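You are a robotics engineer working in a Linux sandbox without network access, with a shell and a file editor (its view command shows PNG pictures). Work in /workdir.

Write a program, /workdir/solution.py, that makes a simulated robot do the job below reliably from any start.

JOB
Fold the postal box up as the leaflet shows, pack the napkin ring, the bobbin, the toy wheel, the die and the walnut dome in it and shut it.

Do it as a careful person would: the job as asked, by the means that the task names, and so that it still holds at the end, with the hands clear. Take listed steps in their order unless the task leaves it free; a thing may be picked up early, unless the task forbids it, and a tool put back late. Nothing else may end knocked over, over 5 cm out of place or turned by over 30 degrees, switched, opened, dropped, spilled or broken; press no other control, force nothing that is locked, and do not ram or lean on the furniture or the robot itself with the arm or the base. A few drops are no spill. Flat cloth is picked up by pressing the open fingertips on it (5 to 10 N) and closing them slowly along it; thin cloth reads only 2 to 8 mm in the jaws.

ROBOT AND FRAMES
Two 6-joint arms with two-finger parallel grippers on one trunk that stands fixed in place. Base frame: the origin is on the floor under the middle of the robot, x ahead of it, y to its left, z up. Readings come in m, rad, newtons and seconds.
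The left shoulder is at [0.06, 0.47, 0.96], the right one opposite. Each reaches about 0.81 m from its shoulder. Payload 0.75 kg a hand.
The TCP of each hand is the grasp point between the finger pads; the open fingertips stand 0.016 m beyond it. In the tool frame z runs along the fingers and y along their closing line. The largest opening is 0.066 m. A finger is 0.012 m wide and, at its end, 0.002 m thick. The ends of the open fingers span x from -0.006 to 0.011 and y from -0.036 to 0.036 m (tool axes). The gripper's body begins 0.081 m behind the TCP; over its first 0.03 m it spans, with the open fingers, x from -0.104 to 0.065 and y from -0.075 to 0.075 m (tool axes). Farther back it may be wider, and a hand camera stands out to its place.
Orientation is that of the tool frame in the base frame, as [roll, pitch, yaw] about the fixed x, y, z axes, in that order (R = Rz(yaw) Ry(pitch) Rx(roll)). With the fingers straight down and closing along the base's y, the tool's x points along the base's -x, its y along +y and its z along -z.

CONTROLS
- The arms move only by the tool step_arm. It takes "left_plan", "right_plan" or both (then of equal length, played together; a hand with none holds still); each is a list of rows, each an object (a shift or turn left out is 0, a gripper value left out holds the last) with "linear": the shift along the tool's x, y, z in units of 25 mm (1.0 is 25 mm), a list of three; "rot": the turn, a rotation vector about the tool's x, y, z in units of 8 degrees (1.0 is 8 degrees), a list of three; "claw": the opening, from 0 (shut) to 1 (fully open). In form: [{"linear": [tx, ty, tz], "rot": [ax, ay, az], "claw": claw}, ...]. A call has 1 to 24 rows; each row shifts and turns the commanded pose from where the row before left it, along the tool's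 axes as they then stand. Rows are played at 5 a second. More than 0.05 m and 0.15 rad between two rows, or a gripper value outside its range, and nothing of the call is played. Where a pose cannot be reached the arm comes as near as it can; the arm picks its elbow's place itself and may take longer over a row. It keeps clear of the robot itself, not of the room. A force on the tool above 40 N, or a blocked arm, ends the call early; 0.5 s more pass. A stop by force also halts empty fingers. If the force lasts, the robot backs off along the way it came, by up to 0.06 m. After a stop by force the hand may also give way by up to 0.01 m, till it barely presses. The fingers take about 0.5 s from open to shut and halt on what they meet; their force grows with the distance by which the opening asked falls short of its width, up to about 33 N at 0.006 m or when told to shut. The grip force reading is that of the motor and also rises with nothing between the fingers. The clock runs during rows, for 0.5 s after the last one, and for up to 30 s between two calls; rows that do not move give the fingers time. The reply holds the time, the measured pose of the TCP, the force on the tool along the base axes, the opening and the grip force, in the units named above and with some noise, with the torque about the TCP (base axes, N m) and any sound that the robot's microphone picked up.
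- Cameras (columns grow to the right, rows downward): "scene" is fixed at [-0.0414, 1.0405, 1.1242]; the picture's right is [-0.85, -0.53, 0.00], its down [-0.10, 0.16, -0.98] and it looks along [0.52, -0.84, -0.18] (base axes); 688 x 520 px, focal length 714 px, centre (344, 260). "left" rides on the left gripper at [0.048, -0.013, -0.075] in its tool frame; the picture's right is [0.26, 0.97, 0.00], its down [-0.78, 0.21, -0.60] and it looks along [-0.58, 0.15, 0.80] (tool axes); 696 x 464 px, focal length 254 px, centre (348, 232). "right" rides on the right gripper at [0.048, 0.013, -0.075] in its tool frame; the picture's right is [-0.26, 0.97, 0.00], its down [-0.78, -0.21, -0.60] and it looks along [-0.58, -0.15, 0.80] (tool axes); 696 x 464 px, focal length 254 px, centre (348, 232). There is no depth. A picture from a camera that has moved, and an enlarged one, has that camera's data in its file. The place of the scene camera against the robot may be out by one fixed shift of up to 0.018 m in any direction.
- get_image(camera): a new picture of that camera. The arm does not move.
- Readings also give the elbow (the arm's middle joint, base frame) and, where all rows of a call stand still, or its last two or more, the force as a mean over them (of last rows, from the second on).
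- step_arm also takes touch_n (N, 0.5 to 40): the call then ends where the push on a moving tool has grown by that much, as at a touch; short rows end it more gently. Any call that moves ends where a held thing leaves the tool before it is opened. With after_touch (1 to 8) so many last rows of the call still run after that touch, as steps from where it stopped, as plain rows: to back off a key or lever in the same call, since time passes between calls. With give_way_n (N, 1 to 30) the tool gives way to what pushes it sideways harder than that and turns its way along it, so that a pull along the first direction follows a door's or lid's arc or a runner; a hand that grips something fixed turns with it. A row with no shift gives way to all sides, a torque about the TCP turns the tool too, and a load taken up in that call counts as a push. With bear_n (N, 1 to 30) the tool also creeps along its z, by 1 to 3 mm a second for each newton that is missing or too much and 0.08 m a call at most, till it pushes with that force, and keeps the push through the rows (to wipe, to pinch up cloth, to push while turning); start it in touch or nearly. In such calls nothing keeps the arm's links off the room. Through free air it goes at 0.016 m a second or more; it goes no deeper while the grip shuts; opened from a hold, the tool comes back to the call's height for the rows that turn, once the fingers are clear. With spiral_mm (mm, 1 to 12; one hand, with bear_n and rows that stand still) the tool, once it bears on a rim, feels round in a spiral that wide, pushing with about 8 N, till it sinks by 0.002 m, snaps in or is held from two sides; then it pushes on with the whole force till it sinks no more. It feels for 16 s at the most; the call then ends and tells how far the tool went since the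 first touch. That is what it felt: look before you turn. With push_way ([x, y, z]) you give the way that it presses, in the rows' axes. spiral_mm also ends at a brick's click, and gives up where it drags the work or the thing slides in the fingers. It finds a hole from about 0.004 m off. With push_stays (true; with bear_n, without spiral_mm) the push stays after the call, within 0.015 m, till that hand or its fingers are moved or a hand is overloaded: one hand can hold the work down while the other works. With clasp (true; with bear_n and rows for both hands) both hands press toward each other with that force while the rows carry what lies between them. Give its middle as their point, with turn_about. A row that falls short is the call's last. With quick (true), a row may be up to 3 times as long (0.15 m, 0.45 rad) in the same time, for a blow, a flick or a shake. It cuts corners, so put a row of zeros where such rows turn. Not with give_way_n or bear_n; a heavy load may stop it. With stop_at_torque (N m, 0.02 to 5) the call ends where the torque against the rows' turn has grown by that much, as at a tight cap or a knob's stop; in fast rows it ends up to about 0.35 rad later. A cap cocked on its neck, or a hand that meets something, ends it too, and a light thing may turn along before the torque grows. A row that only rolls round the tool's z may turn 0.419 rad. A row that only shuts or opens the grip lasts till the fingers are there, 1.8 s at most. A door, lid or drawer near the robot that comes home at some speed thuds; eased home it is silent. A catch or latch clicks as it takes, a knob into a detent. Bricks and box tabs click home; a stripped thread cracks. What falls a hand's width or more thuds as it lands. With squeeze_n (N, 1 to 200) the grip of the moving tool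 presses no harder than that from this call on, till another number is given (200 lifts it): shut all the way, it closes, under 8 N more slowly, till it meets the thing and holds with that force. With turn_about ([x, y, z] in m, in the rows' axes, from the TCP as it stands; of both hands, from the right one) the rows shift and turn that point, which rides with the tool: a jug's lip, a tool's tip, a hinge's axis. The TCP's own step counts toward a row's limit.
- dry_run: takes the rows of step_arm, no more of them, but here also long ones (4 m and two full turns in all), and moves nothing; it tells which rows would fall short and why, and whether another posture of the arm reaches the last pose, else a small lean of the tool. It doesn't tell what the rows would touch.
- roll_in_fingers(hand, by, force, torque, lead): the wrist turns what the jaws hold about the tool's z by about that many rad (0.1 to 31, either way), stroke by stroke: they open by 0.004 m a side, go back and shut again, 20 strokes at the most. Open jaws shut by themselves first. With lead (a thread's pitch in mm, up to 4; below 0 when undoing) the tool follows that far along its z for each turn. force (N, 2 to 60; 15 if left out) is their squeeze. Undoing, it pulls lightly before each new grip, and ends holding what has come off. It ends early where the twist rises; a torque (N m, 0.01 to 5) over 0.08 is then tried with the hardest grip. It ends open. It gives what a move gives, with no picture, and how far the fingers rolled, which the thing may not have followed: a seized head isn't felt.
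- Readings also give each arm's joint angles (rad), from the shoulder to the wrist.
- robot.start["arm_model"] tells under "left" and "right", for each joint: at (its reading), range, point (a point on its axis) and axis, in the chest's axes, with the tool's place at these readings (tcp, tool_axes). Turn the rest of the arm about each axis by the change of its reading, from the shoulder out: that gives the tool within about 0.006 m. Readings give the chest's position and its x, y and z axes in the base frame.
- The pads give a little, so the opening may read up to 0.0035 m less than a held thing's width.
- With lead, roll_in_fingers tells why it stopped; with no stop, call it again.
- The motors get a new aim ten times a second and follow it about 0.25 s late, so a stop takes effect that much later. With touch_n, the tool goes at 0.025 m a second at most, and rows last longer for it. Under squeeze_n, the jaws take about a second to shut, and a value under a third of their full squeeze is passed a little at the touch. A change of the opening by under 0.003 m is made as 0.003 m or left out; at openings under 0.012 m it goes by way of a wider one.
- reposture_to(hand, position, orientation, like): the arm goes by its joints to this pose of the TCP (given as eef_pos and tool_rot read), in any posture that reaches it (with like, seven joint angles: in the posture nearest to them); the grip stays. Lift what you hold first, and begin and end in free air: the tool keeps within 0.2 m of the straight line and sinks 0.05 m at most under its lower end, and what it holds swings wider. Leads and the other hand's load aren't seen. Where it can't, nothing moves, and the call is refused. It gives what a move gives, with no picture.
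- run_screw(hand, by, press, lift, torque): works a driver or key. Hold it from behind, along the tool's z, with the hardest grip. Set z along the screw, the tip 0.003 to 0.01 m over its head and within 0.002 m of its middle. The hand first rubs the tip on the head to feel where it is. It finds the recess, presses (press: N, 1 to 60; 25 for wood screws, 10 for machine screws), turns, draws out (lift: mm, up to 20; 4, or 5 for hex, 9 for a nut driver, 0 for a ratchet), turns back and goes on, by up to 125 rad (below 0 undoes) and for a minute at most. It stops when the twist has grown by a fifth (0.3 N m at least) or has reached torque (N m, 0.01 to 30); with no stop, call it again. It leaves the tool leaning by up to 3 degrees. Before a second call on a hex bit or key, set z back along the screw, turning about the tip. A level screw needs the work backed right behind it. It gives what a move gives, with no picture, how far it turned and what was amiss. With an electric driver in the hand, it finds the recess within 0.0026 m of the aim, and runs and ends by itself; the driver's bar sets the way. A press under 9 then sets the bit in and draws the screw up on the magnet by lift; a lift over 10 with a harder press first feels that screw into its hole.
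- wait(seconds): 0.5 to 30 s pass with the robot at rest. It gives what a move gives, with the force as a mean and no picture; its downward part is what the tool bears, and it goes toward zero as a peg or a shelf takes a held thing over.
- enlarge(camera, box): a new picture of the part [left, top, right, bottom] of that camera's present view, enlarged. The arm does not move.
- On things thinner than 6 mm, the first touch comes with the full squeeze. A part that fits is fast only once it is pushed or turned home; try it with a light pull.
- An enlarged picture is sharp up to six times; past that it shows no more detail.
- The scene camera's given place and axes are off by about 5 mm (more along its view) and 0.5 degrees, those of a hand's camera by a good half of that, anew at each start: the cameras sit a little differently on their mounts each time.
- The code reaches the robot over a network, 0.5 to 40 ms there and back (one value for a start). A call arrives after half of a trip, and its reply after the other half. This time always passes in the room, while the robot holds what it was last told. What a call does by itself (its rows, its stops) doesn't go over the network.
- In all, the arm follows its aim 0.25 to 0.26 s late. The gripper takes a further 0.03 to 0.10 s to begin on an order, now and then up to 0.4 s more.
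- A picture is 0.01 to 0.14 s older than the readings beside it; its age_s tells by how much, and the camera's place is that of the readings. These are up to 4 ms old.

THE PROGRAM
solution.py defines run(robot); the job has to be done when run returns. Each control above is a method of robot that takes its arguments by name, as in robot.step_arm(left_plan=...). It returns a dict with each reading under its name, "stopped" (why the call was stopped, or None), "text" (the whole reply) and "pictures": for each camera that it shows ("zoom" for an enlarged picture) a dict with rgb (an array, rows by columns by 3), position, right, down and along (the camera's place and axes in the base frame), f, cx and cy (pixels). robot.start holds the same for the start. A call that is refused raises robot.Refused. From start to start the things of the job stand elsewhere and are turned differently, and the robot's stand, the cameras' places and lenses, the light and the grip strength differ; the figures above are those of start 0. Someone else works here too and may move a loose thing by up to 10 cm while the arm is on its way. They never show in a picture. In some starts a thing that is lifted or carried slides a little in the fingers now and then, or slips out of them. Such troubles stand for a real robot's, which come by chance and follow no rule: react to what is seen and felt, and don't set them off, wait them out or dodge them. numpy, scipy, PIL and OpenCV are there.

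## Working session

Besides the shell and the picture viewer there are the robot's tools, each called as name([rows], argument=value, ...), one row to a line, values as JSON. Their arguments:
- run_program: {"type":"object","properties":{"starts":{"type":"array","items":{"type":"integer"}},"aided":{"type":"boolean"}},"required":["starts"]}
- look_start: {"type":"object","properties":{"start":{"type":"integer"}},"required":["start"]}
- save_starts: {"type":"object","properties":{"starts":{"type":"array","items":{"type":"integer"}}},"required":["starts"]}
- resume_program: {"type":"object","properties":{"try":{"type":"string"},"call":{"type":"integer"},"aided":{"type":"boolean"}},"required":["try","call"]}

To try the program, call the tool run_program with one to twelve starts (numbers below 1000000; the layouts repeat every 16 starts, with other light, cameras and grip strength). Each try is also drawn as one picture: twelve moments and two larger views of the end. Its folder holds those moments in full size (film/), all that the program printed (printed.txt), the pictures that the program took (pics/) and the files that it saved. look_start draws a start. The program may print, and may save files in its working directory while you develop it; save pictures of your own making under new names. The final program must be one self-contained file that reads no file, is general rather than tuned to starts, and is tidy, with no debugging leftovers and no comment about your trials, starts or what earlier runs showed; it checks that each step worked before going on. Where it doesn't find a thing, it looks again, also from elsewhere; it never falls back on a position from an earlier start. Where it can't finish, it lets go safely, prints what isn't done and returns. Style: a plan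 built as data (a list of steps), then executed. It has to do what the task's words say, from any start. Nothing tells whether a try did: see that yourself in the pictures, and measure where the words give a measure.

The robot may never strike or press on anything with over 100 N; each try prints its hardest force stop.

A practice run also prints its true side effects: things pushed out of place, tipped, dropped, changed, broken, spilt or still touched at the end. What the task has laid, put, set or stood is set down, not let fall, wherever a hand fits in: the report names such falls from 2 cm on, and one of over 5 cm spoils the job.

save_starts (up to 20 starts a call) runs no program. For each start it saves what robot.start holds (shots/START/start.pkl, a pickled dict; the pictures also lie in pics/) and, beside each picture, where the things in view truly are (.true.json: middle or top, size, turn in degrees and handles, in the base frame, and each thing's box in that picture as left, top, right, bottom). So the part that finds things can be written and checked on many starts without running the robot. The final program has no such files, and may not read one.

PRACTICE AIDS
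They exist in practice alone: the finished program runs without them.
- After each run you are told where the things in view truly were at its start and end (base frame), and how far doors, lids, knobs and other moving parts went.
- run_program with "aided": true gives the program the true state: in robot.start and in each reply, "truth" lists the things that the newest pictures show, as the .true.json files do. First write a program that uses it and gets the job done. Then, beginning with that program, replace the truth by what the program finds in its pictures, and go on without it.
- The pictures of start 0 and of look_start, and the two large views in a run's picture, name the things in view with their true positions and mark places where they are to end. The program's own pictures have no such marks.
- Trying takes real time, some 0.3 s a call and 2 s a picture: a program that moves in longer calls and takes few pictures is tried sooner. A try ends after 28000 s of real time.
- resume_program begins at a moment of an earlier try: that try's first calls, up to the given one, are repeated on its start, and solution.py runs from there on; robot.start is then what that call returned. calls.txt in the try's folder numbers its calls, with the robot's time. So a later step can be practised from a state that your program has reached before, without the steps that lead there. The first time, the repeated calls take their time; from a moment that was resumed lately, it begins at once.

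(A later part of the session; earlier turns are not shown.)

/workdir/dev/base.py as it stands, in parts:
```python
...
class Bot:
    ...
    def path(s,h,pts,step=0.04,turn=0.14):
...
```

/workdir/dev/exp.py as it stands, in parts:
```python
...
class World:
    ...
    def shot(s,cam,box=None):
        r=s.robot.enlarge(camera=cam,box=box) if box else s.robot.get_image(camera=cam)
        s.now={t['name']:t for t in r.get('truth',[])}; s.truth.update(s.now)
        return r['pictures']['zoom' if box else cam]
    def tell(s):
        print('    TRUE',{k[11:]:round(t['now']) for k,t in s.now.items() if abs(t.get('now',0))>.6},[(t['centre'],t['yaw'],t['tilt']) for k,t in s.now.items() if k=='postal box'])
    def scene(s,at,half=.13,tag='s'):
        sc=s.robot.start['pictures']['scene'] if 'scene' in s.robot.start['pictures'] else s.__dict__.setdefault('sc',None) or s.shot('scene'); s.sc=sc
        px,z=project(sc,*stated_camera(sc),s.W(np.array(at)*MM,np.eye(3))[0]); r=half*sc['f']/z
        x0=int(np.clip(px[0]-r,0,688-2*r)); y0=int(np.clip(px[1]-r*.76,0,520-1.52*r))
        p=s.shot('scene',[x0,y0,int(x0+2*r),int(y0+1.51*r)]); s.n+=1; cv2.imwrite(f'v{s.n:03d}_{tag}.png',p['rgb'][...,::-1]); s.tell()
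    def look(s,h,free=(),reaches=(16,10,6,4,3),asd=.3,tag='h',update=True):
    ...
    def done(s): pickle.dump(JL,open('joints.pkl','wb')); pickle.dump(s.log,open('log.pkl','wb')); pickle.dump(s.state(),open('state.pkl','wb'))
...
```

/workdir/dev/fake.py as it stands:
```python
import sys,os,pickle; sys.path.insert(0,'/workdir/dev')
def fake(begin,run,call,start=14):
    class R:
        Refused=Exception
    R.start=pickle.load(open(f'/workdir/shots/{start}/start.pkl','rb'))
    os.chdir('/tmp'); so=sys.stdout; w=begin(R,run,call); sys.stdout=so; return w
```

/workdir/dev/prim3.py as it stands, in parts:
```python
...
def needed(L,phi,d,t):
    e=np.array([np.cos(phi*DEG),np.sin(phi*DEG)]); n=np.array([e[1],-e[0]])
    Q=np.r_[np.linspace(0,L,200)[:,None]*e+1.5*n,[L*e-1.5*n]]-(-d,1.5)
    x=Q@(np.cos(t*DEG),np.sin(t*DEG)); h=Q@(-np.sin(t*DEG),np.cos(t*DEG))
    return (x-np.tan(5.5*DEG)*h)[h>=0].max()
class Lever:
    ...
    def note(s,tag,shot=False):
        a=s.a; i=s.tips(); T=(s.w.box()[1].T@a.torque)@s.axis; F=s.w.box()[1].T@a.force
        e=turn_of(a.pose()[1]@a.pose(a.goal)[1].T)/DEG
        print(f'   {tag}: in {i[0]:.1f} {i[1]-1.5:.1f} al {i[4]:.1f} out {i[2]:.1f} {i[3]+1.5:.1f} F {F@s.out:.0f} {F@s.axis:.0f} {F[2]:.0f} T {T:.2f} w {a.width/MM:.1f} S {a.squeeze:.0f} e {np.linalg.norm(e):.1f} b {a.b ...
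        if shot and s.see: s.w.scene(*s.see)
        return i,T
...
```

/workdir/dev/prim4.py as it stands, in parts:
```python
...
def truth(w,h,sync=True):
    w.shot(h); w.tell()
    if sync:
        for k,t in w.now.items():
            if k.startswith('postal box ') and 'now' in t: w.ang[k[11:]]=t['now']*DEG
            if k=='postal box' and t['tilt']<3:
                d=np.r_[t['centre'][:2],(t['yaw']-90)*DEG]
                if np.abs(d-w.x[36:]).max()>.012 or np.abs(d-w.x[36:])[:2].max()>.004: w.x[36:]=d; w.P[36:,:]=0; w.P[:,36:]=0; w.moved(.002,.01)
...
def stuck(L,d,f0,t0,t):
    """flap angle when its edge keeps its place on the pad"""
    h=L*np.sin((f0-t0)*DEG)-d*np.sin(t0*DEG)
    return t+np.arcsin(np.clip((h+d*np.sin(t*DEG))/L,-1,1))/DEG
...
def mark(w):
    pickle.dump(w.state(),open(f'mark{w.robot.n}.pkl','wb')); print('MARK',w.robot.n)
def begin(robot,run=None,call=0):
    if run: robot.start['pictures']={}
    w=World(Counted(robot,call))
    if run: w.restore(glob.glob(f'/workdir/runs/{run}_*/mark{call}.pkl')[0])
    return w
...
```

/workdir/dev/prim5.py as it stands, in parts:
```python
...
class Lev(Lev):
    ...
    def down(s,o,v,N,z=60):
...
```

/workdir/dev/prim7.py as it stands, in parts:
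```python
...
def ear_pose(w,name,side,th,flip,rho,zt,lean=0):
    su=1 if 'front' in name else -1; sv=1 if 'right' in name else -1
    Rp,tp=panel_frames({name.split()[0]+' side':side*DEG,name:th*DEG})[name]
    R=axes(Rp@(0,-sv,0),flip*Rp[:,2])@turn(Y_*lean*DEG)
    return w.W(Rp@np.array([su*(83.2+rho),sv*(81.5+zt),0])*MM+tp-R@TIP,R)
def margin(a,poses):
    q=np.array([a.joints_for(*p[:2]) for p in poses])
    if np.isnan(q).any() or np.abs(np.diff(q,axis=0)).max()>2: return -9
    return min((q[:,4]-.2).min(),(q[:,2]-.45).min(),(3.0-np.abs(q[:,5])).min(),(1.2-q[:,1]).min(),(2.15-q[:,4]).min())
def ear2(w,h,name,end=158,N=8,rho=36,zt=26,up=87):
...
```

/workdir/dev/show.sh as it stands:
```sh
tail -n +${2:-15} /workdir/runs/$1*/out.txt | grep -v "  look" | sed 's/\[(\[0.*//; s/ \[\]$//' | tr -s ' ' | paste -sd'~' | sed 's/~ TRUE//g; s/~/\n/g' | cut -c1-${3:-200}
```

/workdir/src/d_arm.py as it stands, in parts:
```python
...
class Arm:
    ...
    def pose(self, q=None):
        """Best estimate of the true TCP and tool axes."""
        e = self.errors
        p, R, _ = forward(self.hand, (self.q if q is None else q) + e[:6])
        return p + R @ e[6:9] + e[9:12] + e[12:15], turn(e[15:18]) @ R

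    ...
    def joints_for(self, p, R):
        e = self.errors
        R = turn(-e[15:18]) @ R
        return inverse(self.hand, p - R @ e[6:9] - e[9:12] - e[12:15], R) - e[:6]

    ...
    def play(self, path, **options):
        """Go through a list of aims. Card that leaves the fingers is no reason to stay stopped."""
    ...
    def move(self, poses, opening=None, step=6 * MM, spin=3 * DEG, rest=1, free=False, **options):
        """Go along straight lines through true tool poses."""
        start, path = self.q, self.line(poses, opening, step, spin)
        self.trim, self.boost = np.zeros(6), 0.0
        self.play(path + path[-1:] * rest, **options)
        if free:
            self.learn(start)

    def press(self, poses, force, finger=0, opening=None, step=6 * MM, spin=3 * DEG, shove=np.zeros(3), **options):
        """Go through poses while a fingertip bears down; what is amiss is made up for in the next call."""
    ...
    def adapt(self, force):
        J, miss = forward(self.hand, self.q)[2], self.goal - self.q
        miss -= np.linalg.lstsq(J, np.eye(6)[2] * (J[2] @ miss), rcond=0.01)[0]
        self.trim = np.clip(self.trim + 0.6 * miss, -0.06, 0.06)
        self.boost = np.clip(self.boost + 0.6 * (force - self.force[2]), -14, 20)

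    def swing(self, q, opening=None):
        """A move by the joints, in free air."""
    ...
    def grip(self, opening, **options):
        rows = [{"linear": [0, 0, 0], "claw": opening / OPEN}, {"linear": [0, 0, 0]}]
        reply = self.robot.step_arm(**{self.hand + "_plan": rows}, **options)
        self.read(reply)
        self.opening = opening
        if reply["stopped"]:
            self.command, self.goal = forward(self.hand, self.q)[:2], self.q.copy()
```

resume_program(try="047_start14", call=195, aided=true)

```text
start 14: the program ran to its end; ended at 412 s after 153 calls; force stops 1, the hardest at 40 N; side effects: none; picture: runs/048_start14/film.png
truly, at the start (base frame, m): postal box middle [0.531, -0.196, 0.741], turned -175.0 degrees; napkin ring middle [0.456, 0.033, 0.754], turned -90.0 degrees; postal box inside top [0.531, -0.197, 0.743], turned -175.0 degrees; bobbin middle [0.549, 0.169, 0.756], turned -86.0 degrees; toy wheel middle [0.604, 0.059, 0.75], turned -82.0 degrees; die middle [0.572, 0.23, 0.755], turned -72.0 degrees; walnut dome middle [0.642, 0.137, 0.754], turned -84.0 degrees; postal box right side middle [0.428, -0.205, 0.741], turned to 0.0 degrees (shut 90.0, open 0.0); postal box right front ear middle [0.418, -0.095, 0.741], turned to -0.0 degrees (shut 90.0, open 0.0); postal box right back ear middle [0.438, -0.312, 0.741], turned to 0.0 degrees (shut 90.0, open 0.0); postal box front wall middle [0.521, -0.088, 0.741], turned to -0.0 degrees (shut 90.0, open 0.0); postal box wall top middle [0.519, -0.063, 0.741], turned to 0.0 degrees (shut 90.0, open 0.0); postal box inner wall middle [0.517, -0.039, 0.741], turned to 0.0 degrees (shut 90.0, open 0.0); postal box back wall middle [0.54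, -0.304, 0.741], turned to -0.0 degrees (shut 90.0, open 0.0); brass corner pin middle [0.347, 0.433, 0.788], turned -90.0 degrees; brass corner pin middle [0.299, 0.433, 0.788], turned -90.0 degrees
truly, at the end (base frame, m): postal box middle [0.466, -0.364, 0.741], turned -169.0 degrees; napkin ring middle [0.456, 0.033, 0.754], turned -90.0 degrees; postal box inside top [0.466, -0.365, 0.743], turned -169.0 degrees; bobbin middle [0.549, 0.169, 0.756], turned -86.0 degrees; toy wheel middle [0.604, 0.059, 0.75], turned -82.0 degrees; die middle [0.572, 0.23, 0.755], turned -72.0 degrees; walnut dome middle [0.642, 0.137, 0.754], turned -84.0 degrees; postal box left side middle [0.552, -0.347, 0.762], turned to 74.3 degrees (shut 90.0, open 0.0); postal box left back ear middle [0.572, -0.453, 0.762], turned to 0.3 degrees (shut 90.0, open 0.0); postal box left front ear middle [0.531, -0.239, 0.762], turned to -0.2 degrees (shut 90.0, open 0.0); postal box back wall middle [0.486, -0.47, 0.742], turned to 0.1 degrees (shut 90.0, open 0.0); postal box front wall middle [0.445, -0.257, 0.742], turned to 0.5 degrees (shut 90.0, open 0.0); postal box right back ear middle [0.421, -0.461, 0.767], turned to 79.6 degrees (shut 90.0, open 0.0); postal box wall top middle [0.441, -0.233, 0.742], turned to -0.2 degrees (shut 90.0, open 0.0); postal box right front ear middle [0.391, -0.288, 0.768], turned to 78.5 degrees (shut 90.0, open 0.0); postal box right side middle [0.382, -0.38, 0.763], turned to 78.8 degrees (shut 90.0, open 0.0)
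truly, parts that move: postal box right side turns from 90 (shut) to 0 (open) degrees: 0 at the start, 0 to 142.2 on the way, 78.8 at the end; postal box right front ear turns from 90 (shut) to 0 (open) degrees: -0 at the start, -15.5 to 153.7 on the way, 78.5 at the end; postal box right back ear turns from 90 (shut) to 0 (open) degrees: 0 at the start, -15.7 to 154.7 on the way, 79.6 at the end; postal box front wall turns from 90 (shut) to 0 (open) degrees: -0 at the start, -0 to 0.6 on the way, 0.5 at the end; postal box wall top turns from 90 (shut) to 0 (open) degrees: 0 at the start, -0.2 to 0 on the way, -0.2 at the end; postal box inner wall turns from 90 (shut) to 0 (open) degrees: 0 at the start, 0 to 0 on the way, -0 at the end; postal box back wall turns from 90 (shut) to 0 (open) degrees: -0 at the start, -0.7 to 1.1 on the way, 0.1 at the end; postal box left side turns from 90 (shut) to 0 (open) degrees: 0.5 at the start, 0.4 to 130.3 on the way, 74.3 at the end
```

```bash
cd /workdir; bash dev/show.sh 048 1 170
```

```text
EAR right front ear -1 79 -2 {'right front ear': -2, 'right side': 79, 'right back ear': -2}  {'right front ear': -2, 'right side': 79, 'right back ear': -2} 
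grip tip [119.6 86.5 24.6] err [ 0.5 -1.4 -0.7] [ 0. 0.1 -0. ] F [-1.5 4.1 2.1] T [ 0.1 0.13 -0.05] w 1.8 31.1
down tip [119.2 84.1 25. ] err [-0.1 -0.2 -0.9] [-0.2 -0.3 0.7] F [-0.5 2.4 6.4] T [-0.23 0.24 0.09] w 1.8 30.5
ear 38 tip [112.1 61.9 25.9] err [ 0.4 0.9 -1.2] [0.4 0.1 0.1] F [-2.2 3.7 6.7] T [-0.04 0.08 0.03] w 1.8 30.7 {'right front ear': 33, 'right side': 87, 'right back ear':
ear 78 tip [90.7 48.1 26.3] err [-0.1 0.3 -1.6] [ 0.4 -0.1 -0.4] F [-0.8 -1.2 8.7] T [0.3 0.09 0.05] w 1.8 31.6 {'right front ear': 74, 'right side': 88, 'right back ear'
ear 118 tip [66.3 49.4 23.5] err [-0. -1.7 -4.1] [ 0.1 0.1 -0.2] F [ 1.5 -8. 8. ] T [0.33 0.19 0.04] w 2.1 30.7 {'right front ear': 114, 'right side': 92, 'right back ear
ear 158 tip [50. 69.8 24.3] err [ 0.1 0.5 -2.4] [-0.2 -0.3 0.4] F [ 1.7 -4.9 12.4] T [0.23 0.31 0.08] w 2.3 30.7 {'right front ear': 154, 'right side': 90, 'right back ea
EAR right back ear 1 79 -2 {'right back ear': -2, 'right side': 79, 'right front ear': 79}  {'right back ear': -2, 'right side': 79, 'right front ear': 79} 
grip tip [-119.3 86.7 25.2] err [-0.2 -1. -0.1] [-0.3 -0. 0.1] F [-0.3 3. 2.2] T [ 0.12 -0.08 0.06] w 1.8 30.9
down tip [-119.7 84.7 25.3] err [-0.4 0.3 -0.6] [ 0.1 0.3 -0.3] F [0.1 1.9 6.5] T [-0.22 -0.17 -0.08] w 1.8 31.1
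ear 38 tip [-112.7 61.4 26.1] err [-1. 0.5 -1. ] [ 0.1 0.1 -0.6] F [0.4 3.3 7.6] T [-0.09 -0.11 -0.14] w 1.8 31.2 {'right back ear': 35, 'back wall': 1, 'right side': 86,
ear 78 tip [-90.7 47.3 26.6] err [ 0.2 -0.4 -1.2] [-0. 0.2 0.1] F [0.1 2.2 8.5] T [ 0.07 -0.02 -0.07] w 1.8 30.7 {'right back ear': 74, 'right side': 88, 'left back ear':
ear 118 tip [-64.9 49.9 25.2] err [ 1.6 -1.1 -2.5] [-0.1 0.3 0.1] F [ 1.2 -4.2 8.1] T [ 0.37 -0.06 -0.06] w 1.8 30.6 {'right back ear': 114, 'right side': 90, 'right fron
ear 158 tip [-47.8 69. 24.7] err [ 2. -0.4 -2. ] [-0. -0.3 0. ] F [ 2.7 -5.3 9.5] T [ 0.22 -0.22 -0.07] w 2.3 30.7 {'right back ear': 155, 'right side': 91, 'right front 
dragged tip [-2.1 -4.9 0.6] err [ 2.6 -4.6 -0.9] [-0.4 -0.4 0.1] F [ 1.9 -9.2 9. ] T [ 0.03 -0. 0. ] w 3.7 0.1
dragged tip [-6. 8. 0.6] err [ 3.5 -1.1 -0.9] [-0.7 -0.3 0.1] F [ 3.1 -10.4 14.5] T [ 0.06 -0.08 0.01] w 3.5 0.0
dragged tip [-11.5 18.2 0.7] err [ 2.8 -0.5 -0.8] [-0.1 -0.3 0.2] F [ 3.7 -9.5 12.6] T [ 0.01 -0.08 0. ] w 3.7 0.1
dragged tip [-17.3 28. 0.6] err [ 1.9 -0.1 -0.9] [-0.1 -0.2 0.3] F [ 5.2 -9.8 13.2] T [ 0.06 -0.08 -0.01] w 3.7 0.3
hand moved [-0.0347704 -0.02153741 0.00008975] {'right side': 79, 'right back ear': 80, 'right front ear': 79, 'left back ear': 1}  {'right side': 79, 'right back ear': 8
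MARK 245
PRY left side 0 15 {'left back ear': 1, 'right back ear': 80, 'right front ear': 79, 'right side': 79}  {'left back ear': 1, 'right back ear': 80, 'right front ear': 79, 
 press: in -17.9 0.5 al -0.6 out 47.6 0.9 F -5 -0 30 T 0.19 w 65.5 S 0 e 0.6 b -1 
 sq: in -18.2 0.9 al -1.0 out 47.6 1.2 F -3 0 31 T 0.03 w 65.8 S 0 e 0.0 b -1 
 1 exp 65.7 6: in -16.1 0.4 al -0.8 out 43.9 4.4 F 12 -1 26 T -0.79 w 60.0 S 0 e 0.8 b 1 
LOST
 end phi 0.5: in -16.1 0.4 al -0.8 out 43.9 4.4 F 12 -1 26 T -0.79 w 60.0 S 0 e 0.8 b 1  {'left back ear': 1, 'right back ear': 80, 'right front ear': 79, 'right side': 7
MARK 261
PRY left side 0 15 {'left back ear': 1, 'right back ear': 80, 'right front ear': 79, 'right side': 79}  {'left back ear': 1, 'right back ear': 80, 'right front ear': 79, 
 press: in -17.6 0.3 al 1.1 out 48.2 0.7 F -7 2 30 T 0.31 w 65.8 S 0 e 0.4 b 0 
 sq: in -14.7 0.2 al 0.8 out 45.7 0.8 F -5 1 29 T -0.32 w 60.5 S 11 e 0.4 b 0 
 1 exp 60.4 6: in -15.3 0.4 al 0.8 out 45.0 4.2 F 15 1 25 T -0.86 w 60.3 S 10 e 0.6 b 3 
 9 exp 59.7 16: in -15.4 0.4 al 0.8 out 43.3 12.1 F 16 1 30 T -0.78 w 59.3 S 12 e 0.4 b 2 
 15 exp 58.5 25: in -16.4 0.8 al 0.7 out 40.0 18.8 F 18 0 29 T -0.74 w 58.4 S 12 e 0.4 b 2 
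 end phi 25.1: in -16.4 0.8 al 0.7 out 40.0 18.8 F 18 0 29 T -0.74 w 58.4 S 12 e 0.4 b 2  {'left side': 7, 'left back ear': 1, 'right back ear': 80, 'right front ear': 79
MARK 277
PRY left side 7 40 {'left side': 7, 'left back ear': 1, 'right back ear': 80, 'right front ear': 79, 'right side': 79}  {'left side': 7, 'left back ear': 1, 'right back e
 press: in -18.0 0.0 al 1.2 out 47.3 0.3 F -10 3 27 T 0.63 w 65.3 S 0 e 0.3 b -1 
 sq: in -13.8 0.2 al 0.8 out 45.7 0.9 F -3 2 23 T -0.16 w 59.6 S 9 e 0.5 b -1 
 1 exp 59.3 12: in -13.8 0.1 al 1.0 out 45.4 4.0 F 8 2 24 T -0.80 w 59.3 S 9 e 0.4 b 0 
 9 exp 58.5 23: in -14.2 0.4 al 0.6 out 43.5 12.1 F 14 2 26 T -0.86 w 58.4 S 9 e 0.4 b -0 
 18 exp 56.8 35: in -14.5 0.5 al 0.9 out 39.7 20.5 F 13 2 24 T -0.60 w 56.8 S 9 e 0.2 b 1 
 27 exp 54.7 48: in -15.0 1.1 al 0.3 out 33.8 28.4 F 10 2 24 T -0.22 w 54.5 S 9 e 0.2 b 1 
 36 exp 51.9 61: in -13.6 1.2 al -0.6 out 27.5 33.6 F 12 3 22 T -0.02 w 50.6 S 7 e 0.3 b 3 
 40 exp 49.2 67: in -13.9 0.9 al -0.6 out 23.6 35.5 F 10 3 25 T -0.04 w 49.0 S 8 e 0.5 b 3 
 end phi 65.2: in -13.9 0.9 al -0.6 out 23.6 35.5 F 10 3 25 T -0.04 w 49.0 S 8 e 0.5 b 3  {'left side': 31, 'left back ear': 1, 'right back ear': 80, 'right front ear': 7
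MARK 298
ROLL left side 31 125 {'left side': 31, 'left back ear': 1, 'right back ear': 80, 'right front ear': 79, 'right side': 79}  {'left side': 31, 'left back ear': 1, 'right b
 press: in -23.7 0.6 al 0.9 out 40.8 0.6 F -7 1 20 T 0.25 w 64.6 S 0 e 0.2 b -2 
 8 56 o 47.5 phi 48.8: in -18.1 0.5 al 0.1 out 30.9 11.5 F 10 1 16 T -0.24 w 49.7 S 7 e 1.4 b 4 
 19 74 o 42.0 phi 63.8: in -21.9 0.7 al 0.3 out 20.3 18.2 F 14 -1 26 T -0.03 w 44.6 S 9 e 0.4 b 4 
 29 90 o 36.7 phi 80.6: in -23.7 1.3 al 0.2 out 10.9 23.7 F 14 -2 26 T 0.14 w 39.6 S 8 e 0.3 b 3 
 40 105 o 31.1 phi 103.5: in -24.7 0.7 al -0.3 out -1.7 22.8 F 13 -1 24 T 0.03 w 29.9 S 0 e 0.4 b 4 
 40 115 o 23.9 phi 113.1: in -25.3 0.8 al -0.3 out -7.6 18.5 F 9 1 21 T 0.02 w 23.0 S 0 e 0.2 b 7 
 40 125 o 16.7 phi 124.8: in -25.2 0.8 al -0.3 out -13.5 13.5 F 8 1 29 T 0.21 w 15.2 S 0 e 0.4 b 5  {'left side': 66, 'left back ear': 1, 'right back ear': 80, 'right fro
MARK 322
ROLL left side 66 141 {'left side': 66, 'left back ear': 1, 'right back ear': 80, 'right side': 79, 'right front ear': 79}  {'left side': 66, 'left back ear': 1, 'right b
 press: in -42.4 0.3 al -0.9 out 22.2 0.6 F -7 1 17 T 0.14 w 64.6 S 0 e 0.2 b -1 
 8 79 o 50.8 phi 83.8: in -41.8 0.3 al -1.0 out 9.0 10.5 F -0 -1 20 T -0.78 w 51.3 S 1 e 0.9 b 3 
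 19 88 o 50.2 phi 93.8: in -42.2 0.4 al -0.9 out 5.6 19.3 F 4 -4 23 T -0.66 w 50.4 S 0 e 0.7 b 5 
 29 97 o 48.8 phi 101.7: in -42.5 0.7 al -1.2 out 0.8 28.1 F 2 -4 25 T -0.58 w 49.7 S 0 e 0.3 b 5 
 40 105 o 46.6 phi 113.1: in -42.7 0.9 al -1.7 out -7.7 32.5 F 3 -2 21 T -0.34 w 45.1 S 0 e 1.0 b 8 
 40 123 o 33.4 phi 130.3: in -41.7 0.9 al -1.7 out -17.1 24.4 F -0 -2 26 T -0.19 w 32.0 S 0 e 0.7 b 8 
 40 141 o 24.0 phi 127.5: in -40.8 0.9 al -0.2 out -23.6 18.1 F 10 -1 21 T 0.26 w 22.3 S 0 e 0.4 b 11  {'left side': 74, 'right back ear': 80, 'right front ear': 78, 'rig
MARK 348
MARK 348
```

```bash
cd /workdir; cat >> dev/prim7.py <<'E'
class Lev(Lev):
    def total(s): return (s.w.ang.get(s.name,0)+(s.name=='inner wall')*s.w.ang.get('wall top',0))/DEG
    def phi(s,tag):
        s.w.shot(s.h); n=s.w.now; g=lambda k:n.get('postal box '+k,{}).get('now',np.nan)
        s.note(f'{tag} phi {g(s.name):.0f}'+(f'+{g("wall top"):.0f}' if s.name=='inner wall' else ''))
    def pry(s,end,N=29,S=13,d=20,B=7,talk=False):
        a,L=s.a,s.L; f0=s.total(); v=L*np.cos(f0*DEG)+4+2*np.sin(f0*DEG); o=min(66,v+d); print('PRY',s.name,round(f0),end)
        t=t0=s.down(o,v,N); d=o-v-1
        gap=lambda t:needed(L,stuck(L,d,f0,t0,t),d,t)
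        a.grip((gap(t0)-10)*MM,squeeze_n=S)
        for k in range(3):
            if a.squeeze>S*.6: break
            a.grip(a.opening)
        i=s.note('sq')[0]; v=i[0]; inward=-s.w.box()[1]@s.out
        way=[t0]
        while way[-1]<end: way.append(min(end,way[-1]+min(1+.25*(way[-1]-t0),3)))
        for ts in np.array_split(way[1:],len(way)//3):
            off=a.width/MM-gap(t); c=min(a.opening,(gap(ts[-1])+off-7)*MM); c=a.opening if a.opening-c<1e-4 else min(c,a.opening-3.1*MM)
            k=lambda x,hi,lo:np.interp(x,(15,27),(hi,min(hi,lo)))
            a.play([(a.joints_for(*s.pose(x,gap(x)+off,v)),c,k(x,N,25),-s.flip,inward*k(x,B,3)*min(1,(x-t0)/3)) for x in ts],squeeze_n=S if t<14 else 11); t=ts[-1]; a.adapt(k(t,N,25))
            (s.phi if talk else s.note)(f'{t:.0f} exp {gap(t)+off:.1f} {stuck(L,d,f0,t0,t):.0f}')
            if a.width/MM-gap(t)-off<-4.5 or a.squeeze<3: print('LOST'); break
        s.phi('end'); s.off(t)
E
cat > solution.py <<'E'
import sys; sys.path.insert(0,'/workdir/dev')
from prim7 import *
def run(robot):
    w=begin(robot,'048',348); a=w.arms['right']; h='right'
    try:
        ear2(w,h,'left front ear'); ear2(w,h,'left back ear'); mark(w)
        l=Lev(w,'inner wall',0,1,0); l.free=['inner wall','wall top']
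        l.pry(42,talk=True); mark(w); w.scene((100,0,20))
    except Failed as e: print('FAILED',e)
    finally: w.done()
E
cat > /tmp/t.py <<'E'
import sys; sys.path.insert(0,'/workdir/dev')
from prim7 import *
from fake import fake
w=fake(begin,'048',348); a=w.arms['right']
for lean in (-15,-8,0,8,15):
    o=[]
    for flip in (1,-1):
        l=Lev(w,'inner wall',0,flip,lean); o.append(margin(a,[l.pose(t,60,-20) for t in range(-3,45,6)]))
    print(lean,np.round(o,2),end=' | ')
E
python3 /tmp/t.py
```

```text
-15 [ 0.2 -9. ] | -8 [ 0.39 -9.  ] | 0 [ 0.51 -9.  ] | 8 [ 0.44 -9.  ] | 15 [ 0.36 -9.  ] | 
```

resume_program(try="048_start14", call=348, aided=true)

```text
start 14: the program ran to its end; ended at 439 s after 21 calls; force stops 1, the hardest at 40 N; side effects: none; picture: runs/049_start14/film.png
truly, at the start (base frame, m): postal box middle [0.531, -0.196, 0.741], turned -175.0 degrees; napkin ring middle [0.456, 0.033, 0.754], turned -90.0 degrees; postal box inside top [0.531, -0.197, 0.743], turned -175.0 degrees; bobbin middle [0.549, 0.169, 0.756], turned -86.0 degrees; toy wheel middle [0.604, 0.059, 0.75], turned -82.0 degrees; die middle [0.572, 0.23, 0.755], turned -72.0 degrees; walnut dome middle [0.642, 0.137, 0.754], turned -84.0 degrees; postal box right side middle [0.428, -0.205, 0.741], turned to 0.0 degrees (shut 90.0, open 0.0); postal box right front ear middle [0.418, -0.095, 0.741], turned to -0.0 degrees (shut 90.0, open 0.0); postal box right back ear middle [0.438, -0.312, 0.741], turned to 0.0 degrees (shut 90.0, open 0.0); postal box front wall middle [0.521, -0.088, 0.741], turned to -0.0 degrees (shut 90.0, open 0.0); postal box wall top middle [0.519, -0.063, 0.741], turned to 0.0 degrees (shut 90.0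, open 0.0); postal box inner wall middle [0.517, -0.039, 0.741], turned to 0.0 degrees (shut 90.0, open 0.0); postal box back wall middle [0.54, -0.304, 0.741], turned to -0.0 degrees (shut 90.0, open 0.0); brass corner pin middle [0.347, 0.433, 0.788], turned -90.0 degrees; brass corner pin middle [0.299, 0.433, 0.788], turned -90.0 degrees
truly, at the end (base frame, m): postal box middle [0.486, -0.368, 0.742], turned -161.0 degrees; napkin ring middle [0.456, 0.033, 0.754], turned -90.0 degrees; postal box inside top [0.486, -0.37, 0.743], turned -161.0 degrees; bobbin middle [0.549, 0.169, 0.756], turned -86.0 degrees; toy wheel middle [0.604, 0.059, 0.75], turned -82.0 degrees; die middle [0.572, 0.23, 0.755], turned -72.0 degrees; walnut dome middle [0.642, 0.137, 0.754], turned -84.0 degrees; postal box left front ear middle [0.516, -0.264, 0.769], turned to 76.1 degrees (shut 90.0, open 0.0); postal box front wall middle [0.451, -0.266, 0.742], turned to 1.0 degrees (shut 90.0, open 0.0); postal box wall top middle [0.443, -0.242, 0.742], turned to -0.2 degrees (shut 90.0, open 0.0); postal box left side middle [0.569, -0.341, 0.762], turned to 74.5 degrees (shut 90.0, open 0.0); postal box right front ear middle [0.401, -0.304, 0.768], turned to 78.5 degrees (shut 90.0, open 0.0); postal box inner wall middle [0.435, -0.219, 0.743], turned to -0.0 degrees (shut 90.0, open 0.0); postal box right side middle [0.405, -0.396, 0.763], turned to 78.7 degrees (shut 90.0, open 0.0); postal box left back ear middle [0.603, -0.443, 0.762], turned to 0.3 degrees (shut 90.0, open 0.0); postal box right back ear middle [0.455, -0.471, 0.767], turned to 79.6 degrees (shut 90.0, open 0.0)
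truly, parts that move: postal box right side turns from 90 (shut) to 0 (open) degrees: 0 at the start, 0 to 92 on the way, 78.7 at the end; postal box right front ear turns from 90 (shut) to 0 (open) degrees: -0 at the start, -3.7 to 153.7 on the way, 78.5 at the end; postal box right back ear turns from 90 (shut) to 0 (open) degrees: 0 at the start, -3 to 154.7 on the way, 79.6 at the end; postal box front wall turns from 90 (shut) to 0 (open) degrees: -0 at the start, -0 to 1.6 on the way, 1 at the end; postal box wall top turns from 90 (shut) to 0 (open) degrees: 0 at the start, -0.2 to 0 on the way, -0.2 at the end; postal box inner wall turns from 90 (shut) to 0 (open) degrees: 0 at the start, 0 to 0 on the way, -0 at the end; postal box back wall turns from 90 (shut) to 0 (open) degrees: -0 at the start, -1.5 to 1.1 on the way, -0.1 at the end; postal box left side turns from 90 (shut) to 0 (open) degrees: 0.5 at the start, 0.4 to 130.3 on the way, 74.5 at the end
```

```bash
cd /workdir; bash dev/show.sh 049 1 130 | grep -v "^ear\|^grip\|^down"; tail -3 runs/049*/out.txt
```

```text
EAR left front ear -1 74 0 {'left side': 74, 'right front ear': 78, 'right side': 79}  {'left side': 74, 'right front ear': 78, 'r
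EAR left back ear 1 74 0
FAILED out of the right arm's reach
    TRUE {'left front ear': 76, 'front wall': 1, 'left side': 74, 'right front ear': 78, 'right side': 79, 'right back ear': 80} [([0.486, -0.368, 0.742], -161.0, 0)]
EAR left back ear 1 74 0
FAILED out of the right arm's reach
```

```bash
cd /workdir; cat runs/049*/out.txt | sed "s/TRUE {.*'left front ear': \([-0-9]*\).*} /TRUE ear \1 /" | cut -c1-170
```

```text
EAR left front ear -1 74 0
  look 1 257 0.83 dx [-1.8  3.2 -0.3] [-0.   0.   0.3] box [ 0.4672 -0.3619] -169.2 {}
    TRUE {'left side': 74, 'right front ear': 78, 'right side': 79} [([0.466, -0.364, 0.741], -169.0, 0)]
    TRUE {'left side': 74, 'right front ear': 78, 'right side': 79} [([0.466, -0.364, 0.741], -169.0, 0)]
grip tip [119.8 -88.4  25.5] err [0.5 0.3 0.5] [ 0.  -0.2 -0.1] F [ 0.7 -3.5 -0.6] T [-0.13 -0.04 -0.01] w 1.8 31.0 []
down tip [120.2 -82.4  25.9] err [ 1.1  0.6 -0.1] [-0.1  0.   0.2] F [ 3.1 -6.8  7.8] T [0.09 0.16 0.02] w 1.8 30.9 []
ear 39 tip [112.6 -58.2  26.9] err [ 1.6  1.9 -0.2] [-0.1  0.1 -0.1] F [ 2.5 -2.9  7.8] T [ 0.1   0.1  -0.12] w 1.8 31.0 []
    TRUE ear 38 [([0.468, -0.365, 0.744], -168.0, 1)]
ear 79 tip [ 89.9 -48.2  27.3] err [-0.3 -0.5 -0.5] [-0.2 -0.1  0.1] F [ 1.2 -0.7  4. ] T [-0.09  0.06 -0.06] w 1.8 31.4 []
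    TRUE ear 70 [([0.485, -0.371, 0.742], -161.0, 0)]
ear 118 tip [ 64.2 -49.4  27.7] err [-1.8  1.8  0.1] [ 0.3 -0.   0.1] F [0.2 6.1 0.6] T [-0.1  -0.02 -0.03] w 1.8 31.2 []
    TRUE ear 110 [([0.484, -0.372, 0.741], -160.0, 0)]
ear 158 tip [ 46.7 -67.8  26.8] err [-3.   1.5  0.1] [ 0.1  0.3 -0.3] F [-1.6  7.   3.2] T [-0.12  0.15  0.01] w 1.8 31.0 []
    TRUE ear 149 [([0.484, -0.372, 0.741], -160.0, 0)]
    TRUE ear 76 [([0.486, -0.368, 0.742], -161.0, 0)]
EAR left back ear 1 74 0
FAILED out of the right arm's reach
```

```bash
cd /workdir; cat >> dev/prim7.py <<'E'
def ear2(w,h,name,end=160,N=14,rho=36,zt=26,up=86):
    a=w.arms[h]; s0=w.ang[name.split()[0]+' side']/DEG; t0=w.ang.get(name,0)/DEG
    flip=max((1,-1),key=lambda f:margin(a,[ear_pose(w,name,up,t,f,rho,zt) for t in np.linspace(t0,end,9)]))
    def at(s,t,z=0):
        p,R=ear_pose(w,name,up,t,flip,rho,zt); p2,R2=ear_pose(w,name,s,t,flip,rho,zt+5); p3,R3=ear_pose(w,name,up,t,flip,rho,zt+5)
        return p+(p2+R2@TIP-p3-R3@TIP)*[1,1,0]+UP*z*MM,R
    print('EAR',name,flip,round(s0),round(t0))
    a.swing(a.joints_for(*at(s0,t0,45)),.03); w.look(h,reaches=(24,16,10,6,4,3)); truth(w,h)
    a.move([at(s0,t0,22)],free=True); a.move([at(s0,t0)],free=True); a.grip(0,squeeze_n=200); w.rep(h,'grip')
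    a.press([at(up,t0)],N-4); a.press([at(up,t0)],N); w.rep(h,'down')
    for ts in np.array_split(np.linspace(t0,end,21)[1:],5):
        a.press([at(up,t) for t in ts],N,spin=8.3*DEG); w.rep(h,f'ear {ts[-1]:.0f}')
    a.press([at(up,t) for t in np.linspace(end,92,9)[1:]],N*.7,spin=8.3*DEG,step=10*MM)
    a.move([(*at(up,92),.024)]); a.move([at(up,92,50)],step=12*MM); truth(w,h)
E
sed -i "s/ear2(w,h,'left front ear'); ear2(w,h,'left back ear')/ear2(w,h,'left back ear'); ear2(w,h,'left front ear')/" solution.py
```

```text
(no output)
```

resume_program(try="048_start14", call=348, aided=true)

```text
start 14: the program ran to its end; ended at 435 s after 18 calls; force stops 0; side effects: none; picture: runs/050_start14/film.png
truly, at the start (base frame, m): postal box middle [0.531, -0.196, 0.741], turned -175.0 degrees; napkin ring middle [0.456, 0.033, 0.754], turned -90.0 degrees; postal box inside top [0.531, -0.197, 0.743], turned -175.0 degrees; bobbin middle [0.549, 0.169, 0.756], turned -86.0 degrees; toy wheel middle [0.604, 0.059, 0.75], turned -82.0 degrees; die middle [0.572, 0.23, 0.755], turned -72.0 degrees; walnut dome middle [0.642, 0.137, 0.754], turned -84.0 degrees; postal box right side middle [0.428, -0.205, 0.741], turned to 0.0 degrees (shut 90.0, open 0.0); postal box right front ear middle [0.418, -0.095, 0.741], turned to -0.0 degrees (shut 90.0, open 0.0); postal box right back ear middle [0.438, -0.312, 0.741], turned to 0.0 degrees (shut 90.0, open 0.0); postal box front wall middle [0.521, -0.088, 0.741], turned to -0.0 degrees (shut 90.0, open 0.0); postal box wall top middle [0.519, -0.063, 0.741], turned to 0.0 degrees (shut 90.0, open 0.0); postal box inner wall middle [0.517, -0.039, 0.741], turned to 0.0 degrees (shut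 90.0, open 0.0); postal box back wall middle [0.54, -0.304, 0.741], turned to -0.0 degrees (shut 90.0, open 0.0); brass corner pin middle [0.347, 0.433, 0.788], turned -90.0 degrees; brass corner pin middle [0.299, 0.433, 0.788], turned -90.0 degrees
truly, at the end (base frame, m): postal box middle [0.542, -0.3, 0.742], turned 144.0 degrees; napkin ring middle [0.456, 0.033, 0.754], turned -90.0 degrees; postal box inside top [0.541, -0.302, 0.743], turned 144.0 degrees; bobbin middle [0.549, 0.169, 0.756], turned -86.0 degrees; toy wheel middle [0.604, 0.059, 0.75], turned -82.0 degrees; die middle [0.572, 0.23, 0.755], turned -72.0 degrees; walnut dome middle [0.642, 0.137, 0.754], turned -84.0 degrees; postal box left back ear middle [0.553, -0.442, 0.759], turned to -1.3 degrees (shut 90.0, open 0.0); postal box back wall middle [0.477, -0.387, 0.742], turned to -0.0 degrees (shut 90.0, open 0.0); postal box left lid wing middle [0.49, -0.528, 0.742], turned to 0.4 degrees (shut 90.0, open 0.0); postal box left side middle [0.617, -0.356, 0.76], turned to 57.8 degrees (shut 90.0, open 0.0); postal box lid middle [0.416, -0.47, 0.741], turned to 0.0 degrees (shut 90.0, open 0.0); postal box right back ear middle [0.44, -0.334, 0.767], turned to 79.5 degrees (shut 90.0, open 0.0); postal box right side middle [0.473, -0.249, 0.763], turned to 78.6 degrees (shut 90.0, open 0.0); postal box right lid wing middle [0.339, -0.417, 0.742], turned to 0.0 degrees (shut 90.0, open 0.0); postal box lid flap middle [0.358, -0.549, 0.742], turned to 0.1 degrees (shut 90.0, open 0.0)
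truly, parts that move: postal box right side turns from 90 (shut) to 0 (open) degrees: 0 at the start, 0 to 78.8 on the way, 78.6 at the end; postal box right front ear turns from 90 (shut) to 0 (open) degrees: -0 at the start, -0 to 78.5 on the way, 78.5 at the end; postal box right back ear turns from 90 (shut) to 0 (open) degrees: 0 at the start, 0 to 79.6 on the way, 79.5 at the end; postal box front wall turns from 90 (shut) to 0 (open) degrees: -0 at the start, -0 to 0.5 on the way, 0.5 at the end; postal box wall top turns from 90 (shut) to 0 (open) degrees: 0 at the start, -0.2 to 0 on the way, -0.2 at the end; postal box inner wall turns from 90 (shut) to 0 (open) degrees: 0 at the start, 0 to 0 on the way, 0 at the end; postal box back wall turns from 90 (shut) to 0 (open) degrees: -0 at the start, -0.1 to 6.4 on the way, -0 at the end; postal box left side turns from 90 (shut) to 0 (open) degrees: 74.3 at the start, 57.6 to 88.5 on the way, 57.8 at the end
```

```bash
cd /workdir; cat > dev/show.sh <<'E'
tail -n +${2:-1} /workdir/runs/$1*/out.txt | grep -v "  look" | python3 -c "
import sys,re
last={}
for l in sys.stdin:
    l=l.rstrip()
    if 'TRUE' in l:
        d,b=eval('('+l.split('TRUE')[1].replace('} [','},[')+')'); d['box']=b and (*b[0][0][:2],*b[0][1:]) or last.get('box')
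        ch={k:v for k,v in d.items() if last.get(k)!=v}; last.update(d)
        if ch: print('   T',str(ch).replace(chr(39),''))
    else: print(re.sub(' +',' ',l.replace(' []',''))[:${3:-130}])
"
E
bash dev/show.sh 050
```

```text
EAR left back ear 1 74 0
   T {left side: 74, right back ear: 80, right side: 79, box: (0.466, -0.364, -169.0, 0)}
grip tip [-119.9 -92.7 27.5] err [-0.8 -3.1 1.5] [-0.8 -0.1 0.3] F [-0.1 -1.2 5.8] T [ 0.24 -0.18 0.07] w 2.1 31.1
down tip [-121.2 -86.7 25.6] err [-2. -3.3 -0.4] [-0.8 0. -0. ] F [ -2.9 -12.9 13. ] T [-0.27 -0.03 0. ] w 1.8 31.0
ear 32 tip [-114.4 -63.3 25.3] err [-0.8 0.7 -2. ] [0.5 0. 0.2] F [ -3.2 -10.9 14.7] T [-0.17 -0.05 0.07] w 1.8 30.9
ear 64 tip [-104.2 -49.1 24.9] err [-5.1 1.9 -3.4] [0.4 0.4 2.3] F [-6.3 -8.6 16.5] T [-0.19 -0.02 0.55] w 5.1 31.1
ear 96 tip [-88.6 -42.7 23.8] err [-8.9 4.6 -4.7] [0.9 0.6 2.3] F [-9.7 -2.1 14.6] T [-0.23 0.01 1.06] w 12.0 30.5
ear 128 tip [-50.9 -42.4 5.4] err [ 9.9 11.9 -22.8] [ 3.1 -0.5 -2. ] F [ 0.1 -2.8 -0.2] T [ 0.12 -0.02 0. ] w 0.0 24.1
ear 160 tip [-45.6 -63.2 2.7] err [ 3.7 7.4 -24.2] [ 1.6 -0.1 -1.2] F [0.2 6.6 1.4] T [-0.12 -0.01 -0.01] w 0.0 24.6
   T {left back ear: -1, left side: 58, box: (0.542, -0.3, 144.0, 0)}
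EAR left front ear 1 58 0
FAILED out of the right arm's reach
```

```bash
cd /workdir; cat >> dev/prim7.py <<'E'
def ear2(w,h,name,end=160,N=12,rho=36,zt=26,up=87,side=83):
    a=w.arms[h]; s0=w.ang[name.split()[0]+' side']/DEG; t0=w.ang.get(name,0)/DEG
    flip=max((1,-1),key=lambda f:margin(a,[ear_pose(w,name,up,t,f,rho,zt) for t in np.linspace(t0,end,9)]))
    def at(s,t,z=0):
        p,R=ear_pose(w,name,up,t,flip,rho,zt); p2,R2=ear_pose(w,name,s,t,flip,rho,zt)
        return p2+R2@TIP-R@TIP+UP*z*MM,R
    print('EAR',name,flip,round(s0),round(t0))
    a.swing(a.joints_for(*at(s0,t0,45)),.03); w.look(h,reaches=(24,16,10,6,4,3)); truth(w,h)
    a.move([at(s0,t0,22)],free=True); a.move([at(s0,t0)],free=True); a.grip(0,squeeze_n=200); w.rep(h,'grip')
    a.move([at(side,t0+12,1)],spin=4*DEG); w.shot(h); w.tell()
    a.press([at(side,t0+14)],N-4); w.rep(h,'down'); w.shot(h); w.tell()
    for ts in np.array_split(np.linspace(t0+14,end,20)[1:],5):
        a.press([at(side,t) for t in ts],N,spin=8.3*DEG); w.rep(h,f'ear {ts[-1]:.0f}'); w.shot(h); w.tell()
        if a.width>.0045: break
    a.press([at(side,t) for t in np.linspace(ts[-1],92,9)[1:]],N*.7,spin=8.3*DEG,step=10*MM)
    a.move([(*at(side,92),.024)]); a.move([at(side,92,50)],step=12*MM); truth(w,h)
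E
```

```text
(no output)
```

resume_program(try="048_start14", call=348, aided=true)

```text
start 14: the program ran to its end; ended at 434 s after 24 calls; force stops 0; side effects: none; picture: runs/051_start14/film.png
truly, at the start (base frame, m): postal box middle [0.531, -0.196, 0.741], turned -175.0 degrees; napkin ring middle [0.456, 0.033, 0.754], turned -90.0 degrees; postal box inside top [0.531, -0.197, 0.743], turned -175.0 degrees; bobbin middle [0.549, 0.169, 0.756], turned -86.0 degrees; toy wheel middle [0.604, 0.059, 0.75], turned -82.0 degrees; die middle [0.572, 0.23, 0.755], turned -72.0 degrees; walnut dome middle [0.642, 0.137, 0.754], turned -84.0 degrees; postal box right side middle [0.428, -0.205, 0.741], turned to 0.0 degrees (shut 90.0, open 0.0); postal box right front ear middle [0.418, -0.095, 0.741], turned to -0.0 degrees (shut 90.0, open 0.0); postal box right back ear middle [0.438, -0.312, 0.741], turned to 0.0 degrees (shut 90.0, open 0.0); postal box front wall middle [0.521, -0.088, 0.741], turned to -0.0 degrees (shut 90.0, open 0.0); postal box wall top middle [0.519, -0.063, 0.741], turned to 0.0 degrees (shut 90.0, open 0.0); postal box inner wall middle [0.517, -0.039, 0.741], turned to 0.0 degrees (shut 90.0, open 0.0); postal box back wall middle [0.54, -0.304, 0.741], turned to -0.0 degrees (shut 90.0, open 0.0); brass corner pin middle [0.347, 0.433, 0.788], turned -90.0 degrees; brass corner pin middle [0.299, 0.433, 0.788], turned -90.0 degrees
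truly, at the end (base frame, m): postal box middle [0.545, -0.321, 0.742], turned 149.0 degrees; napkin ring middle [0.456, 0.033, 0.754], turned -90.0 degrees; postal box inside top [0.544, -0.322, 0.743], turned 149.0 degrees; bobbin middle [0.549, 0.169, 0.756], turned -86.0 degrees; toy wheel middle [0.604, 0.059, 0.75], turned -82.0 degrees; die middle [0.572, 0.23, 0.755], turned -72.0 degrees; walnut dome middle [0.642, 0.137, 0.754], turned -84.0 degrees; postal box left back ear middle [0.553, -0.44, 0.767], turned to 51.9 degrees (shut 90.0, open 0.0); postal box back wall middle [0.489, -0.414, 0.742], turned to 0.2 degrees (shut 90.0, open 0.0); postal box right back ear middle [0.446, -0.364, 0.767], turned to 79.6 degrees (shut 90.0, open 0.0); postal box left side middle [0.62, -0.366, 0.763], turned to 74.5 degrees (shut 90.0, open 0.0); postal box left lid wing middle [0.516, -0.553, 0.742], turned to 0.2 degrees (shut 90.0, open 0.0); postal box lid middle [0.437, -0.502, 0.742], turned to -0.1 degrees (shut 90.0, open 0.0); postal box right side middle [0.471, -0.277, 0.763], turned to 78.7 degrees (shut 90.0, open 0.0); postal box right lid wing middle [0.355, -0.457, 0.742], turned to 0.0 degrees (shut 90.0, open 0.0); postal box lid flap middle [0.386, -0.587, 0.742], turned to 0.1 degrees (shut 90.0, open 0.0)
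truly, parts that move: postal box right side turns from 90 (shut) to 0 (open) degrees: 0 at the start, 0 to 78.8 on the way, 78.7 at the end; postal box right front ear turns from 90 (shut) to 0 (open) degrees: -0 at the start, -0 to 78.5 on the way, 78.5 at the end; postal box right back ear turns from 90 (shut) to 0 (open) degrees: 0 at the start, 0 to 79.6 on the way, 79.6 at the end; postal box front wall turns from 90 (shut) to 0 (open) degrees: -0 at the start, -0 to 2.7 on the way, 2.7 at the end; postal box wall top turns from 90 (shut) to 0 (open) degrees: 0 at the start, -0.2 to 0 on the way, -0.2 at the end; postal box inner wall turns from 90 (shut) to 0 (open) degrees: 0 at the start, 0 to 0 on the way, 0 at the end; postal box back wall turns from 90 (shut) to 0 (open) degrees: -0 at the start, -0 to 3 on the way, 0.2 at the end; postal box left side turns from 90 (shut) to 0 (open) degrees: 74.3 at the start, 74.3 to 92.6 on the way, 74.5 at the end
```

```bash
cd /workdir; bash dev/show.sh 051
```

```text
EAR left back ear 1 74 0
   T {left side: 74, right back ear: 80, right side: 79, box: (0.466, -0.364, -169.0, 0)}
grip tip [-119.7 -87.7 23.6] err [-0.5 0.7 -1.5] [-0.1 -0. 0.1] F [-0.9 -2.2 5.1] T [ 0.24 -0.13 0.06] w 1.8 31.0
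   T {left back ear: 12, back wall: 1, left side: 86, box: (0.469, -0.36, -170.0, 1)}
down tip [-118.1 -75.7 24.2] err [-0. 0.1 -2.7] [ 0.3 -0. 0.2] F [-1.7 -4.2 7.5] T [ 0.14 -0.21 0.11] w 1.8 31.0
   T {left back ear: 13, back wall: 2, box: (0.469, -0.36, -170.0, 2)}
ear 45 tip [-109.7 -59.5 22.8] err [-1. -0.1 -6.1] [ 0.1 -0.1 0.4] F [-1.9 -6.9 10.9] T [ 0.01 -0.11 0.16] w 1.8 30.9
   T {left back ear: 14, back wall: 3, left side: 88, box: (0.518, -0.323, 161.0, 3)}
ear 76 tip [-93.1 -48.9 22.8] err [-0.9 1.1 -7.3] [0.2 0.1 1. ] F [-2. -7.4 11. ] T [0.17 0.05 0.29] w 2.1 30.7
   T {left back ear: 29, back wall: 2, left side: 91, box: (0.545, -0.315, 147.0, 3)}
ear 106 tip [-71.8 -48.6 22.6] err [ 1.3 1.7 -7.4] [ 0.4 -0.1 0.5] F [-1.6 -2.4 9.8] T [ 0.05 -0.07 0.35] w 2.3 30.7
   T {left back ear: 59, left side: 92, box: (0.545, -0.315, 147.0, 2)}
ear 137 tip [-56.2 -57.8 22. ] err [ 0.7 2.4 -6.9] [ 0.4 0.1 -0.1] F [ 1.4 5.3 13.1] T [-0.25 -0.17 0.28] w 2.3 30.9
   T {left back ear: 92, box: (0.543, -0.319, 147.0, 0)}
ear 160 tip [-47.2 -71.8 22. ] err [ 2.1 0.7 -5.3] [-0.2 -0.2 -0.3] F [ 0.7 6.4 11.3] T [-0.35 -0.26 0.17] w 2.3 31.2
   T {left back ear: 116, left side: 93, front wall: 3}
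   T {left back ear: 52, left side: 74, box: (0.545, -0.321, 149.0, 0)}
EAR left front ear 1 74 0
FAILED out of the right arm's reach
```

```bash
cd /workdir; cat >> dev/prim7.py <<'E'
def ear2(w,h,name,end=163,rho=36,zt=26,up=87,side=84):
    a=w.arms[h]; s0=w.ang[name.split()[0]+' side']/DEG; t0=w.ang.get(name,0)/DEG
    flip=max((1,-1),key=lambda f:margin(a,[ear_pose(w,name,up,t,f,rho,zt) for t in np.linspace(t0,end,9)]))
    def at(s,t,z=0):
        p,R=ear_pose(w,name,up,t,flip,rho,zt); p2,R2=ear_pose(w,name,s,t,flip,rho,zt)
        return p2+R2@TIP-R@TIP+UP*z*MM,R
    print('EAR',name,flip,round(s0),round(t0))
    a.swing(a.joints_for(*at(s0,t0,45)),.03); w.look(h,reaches=(24,16,10,6,4,3)); truth(w,h)
    a.move([at(s0,t0,22)],free=True); a.move([at(s0,t0)],free=True); a.grip(0,squeeze_n=200); w.rep(h,'grip')
    for ts in np.array_split(np.linspace(t0,end,22)[1:],3):
        a.move([at(side,t) for t in ts],spin=8.3*DEG,step=12*MM,rest=0); w.rep(h,f'ear {ts[-1]:.0f}'); w.shot(h); w.tell()
    a.move([at(side,t) for t in np.linspace(ts[-1],92,10)[1:]],spin=8.3*DEG,step=10*MM,rest=0)
    a.move([(*at(side,92),.024)]); a.move([at(side,92,50)],step=12*MM); truth(w,h)
E
```

```text
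(no output)
```

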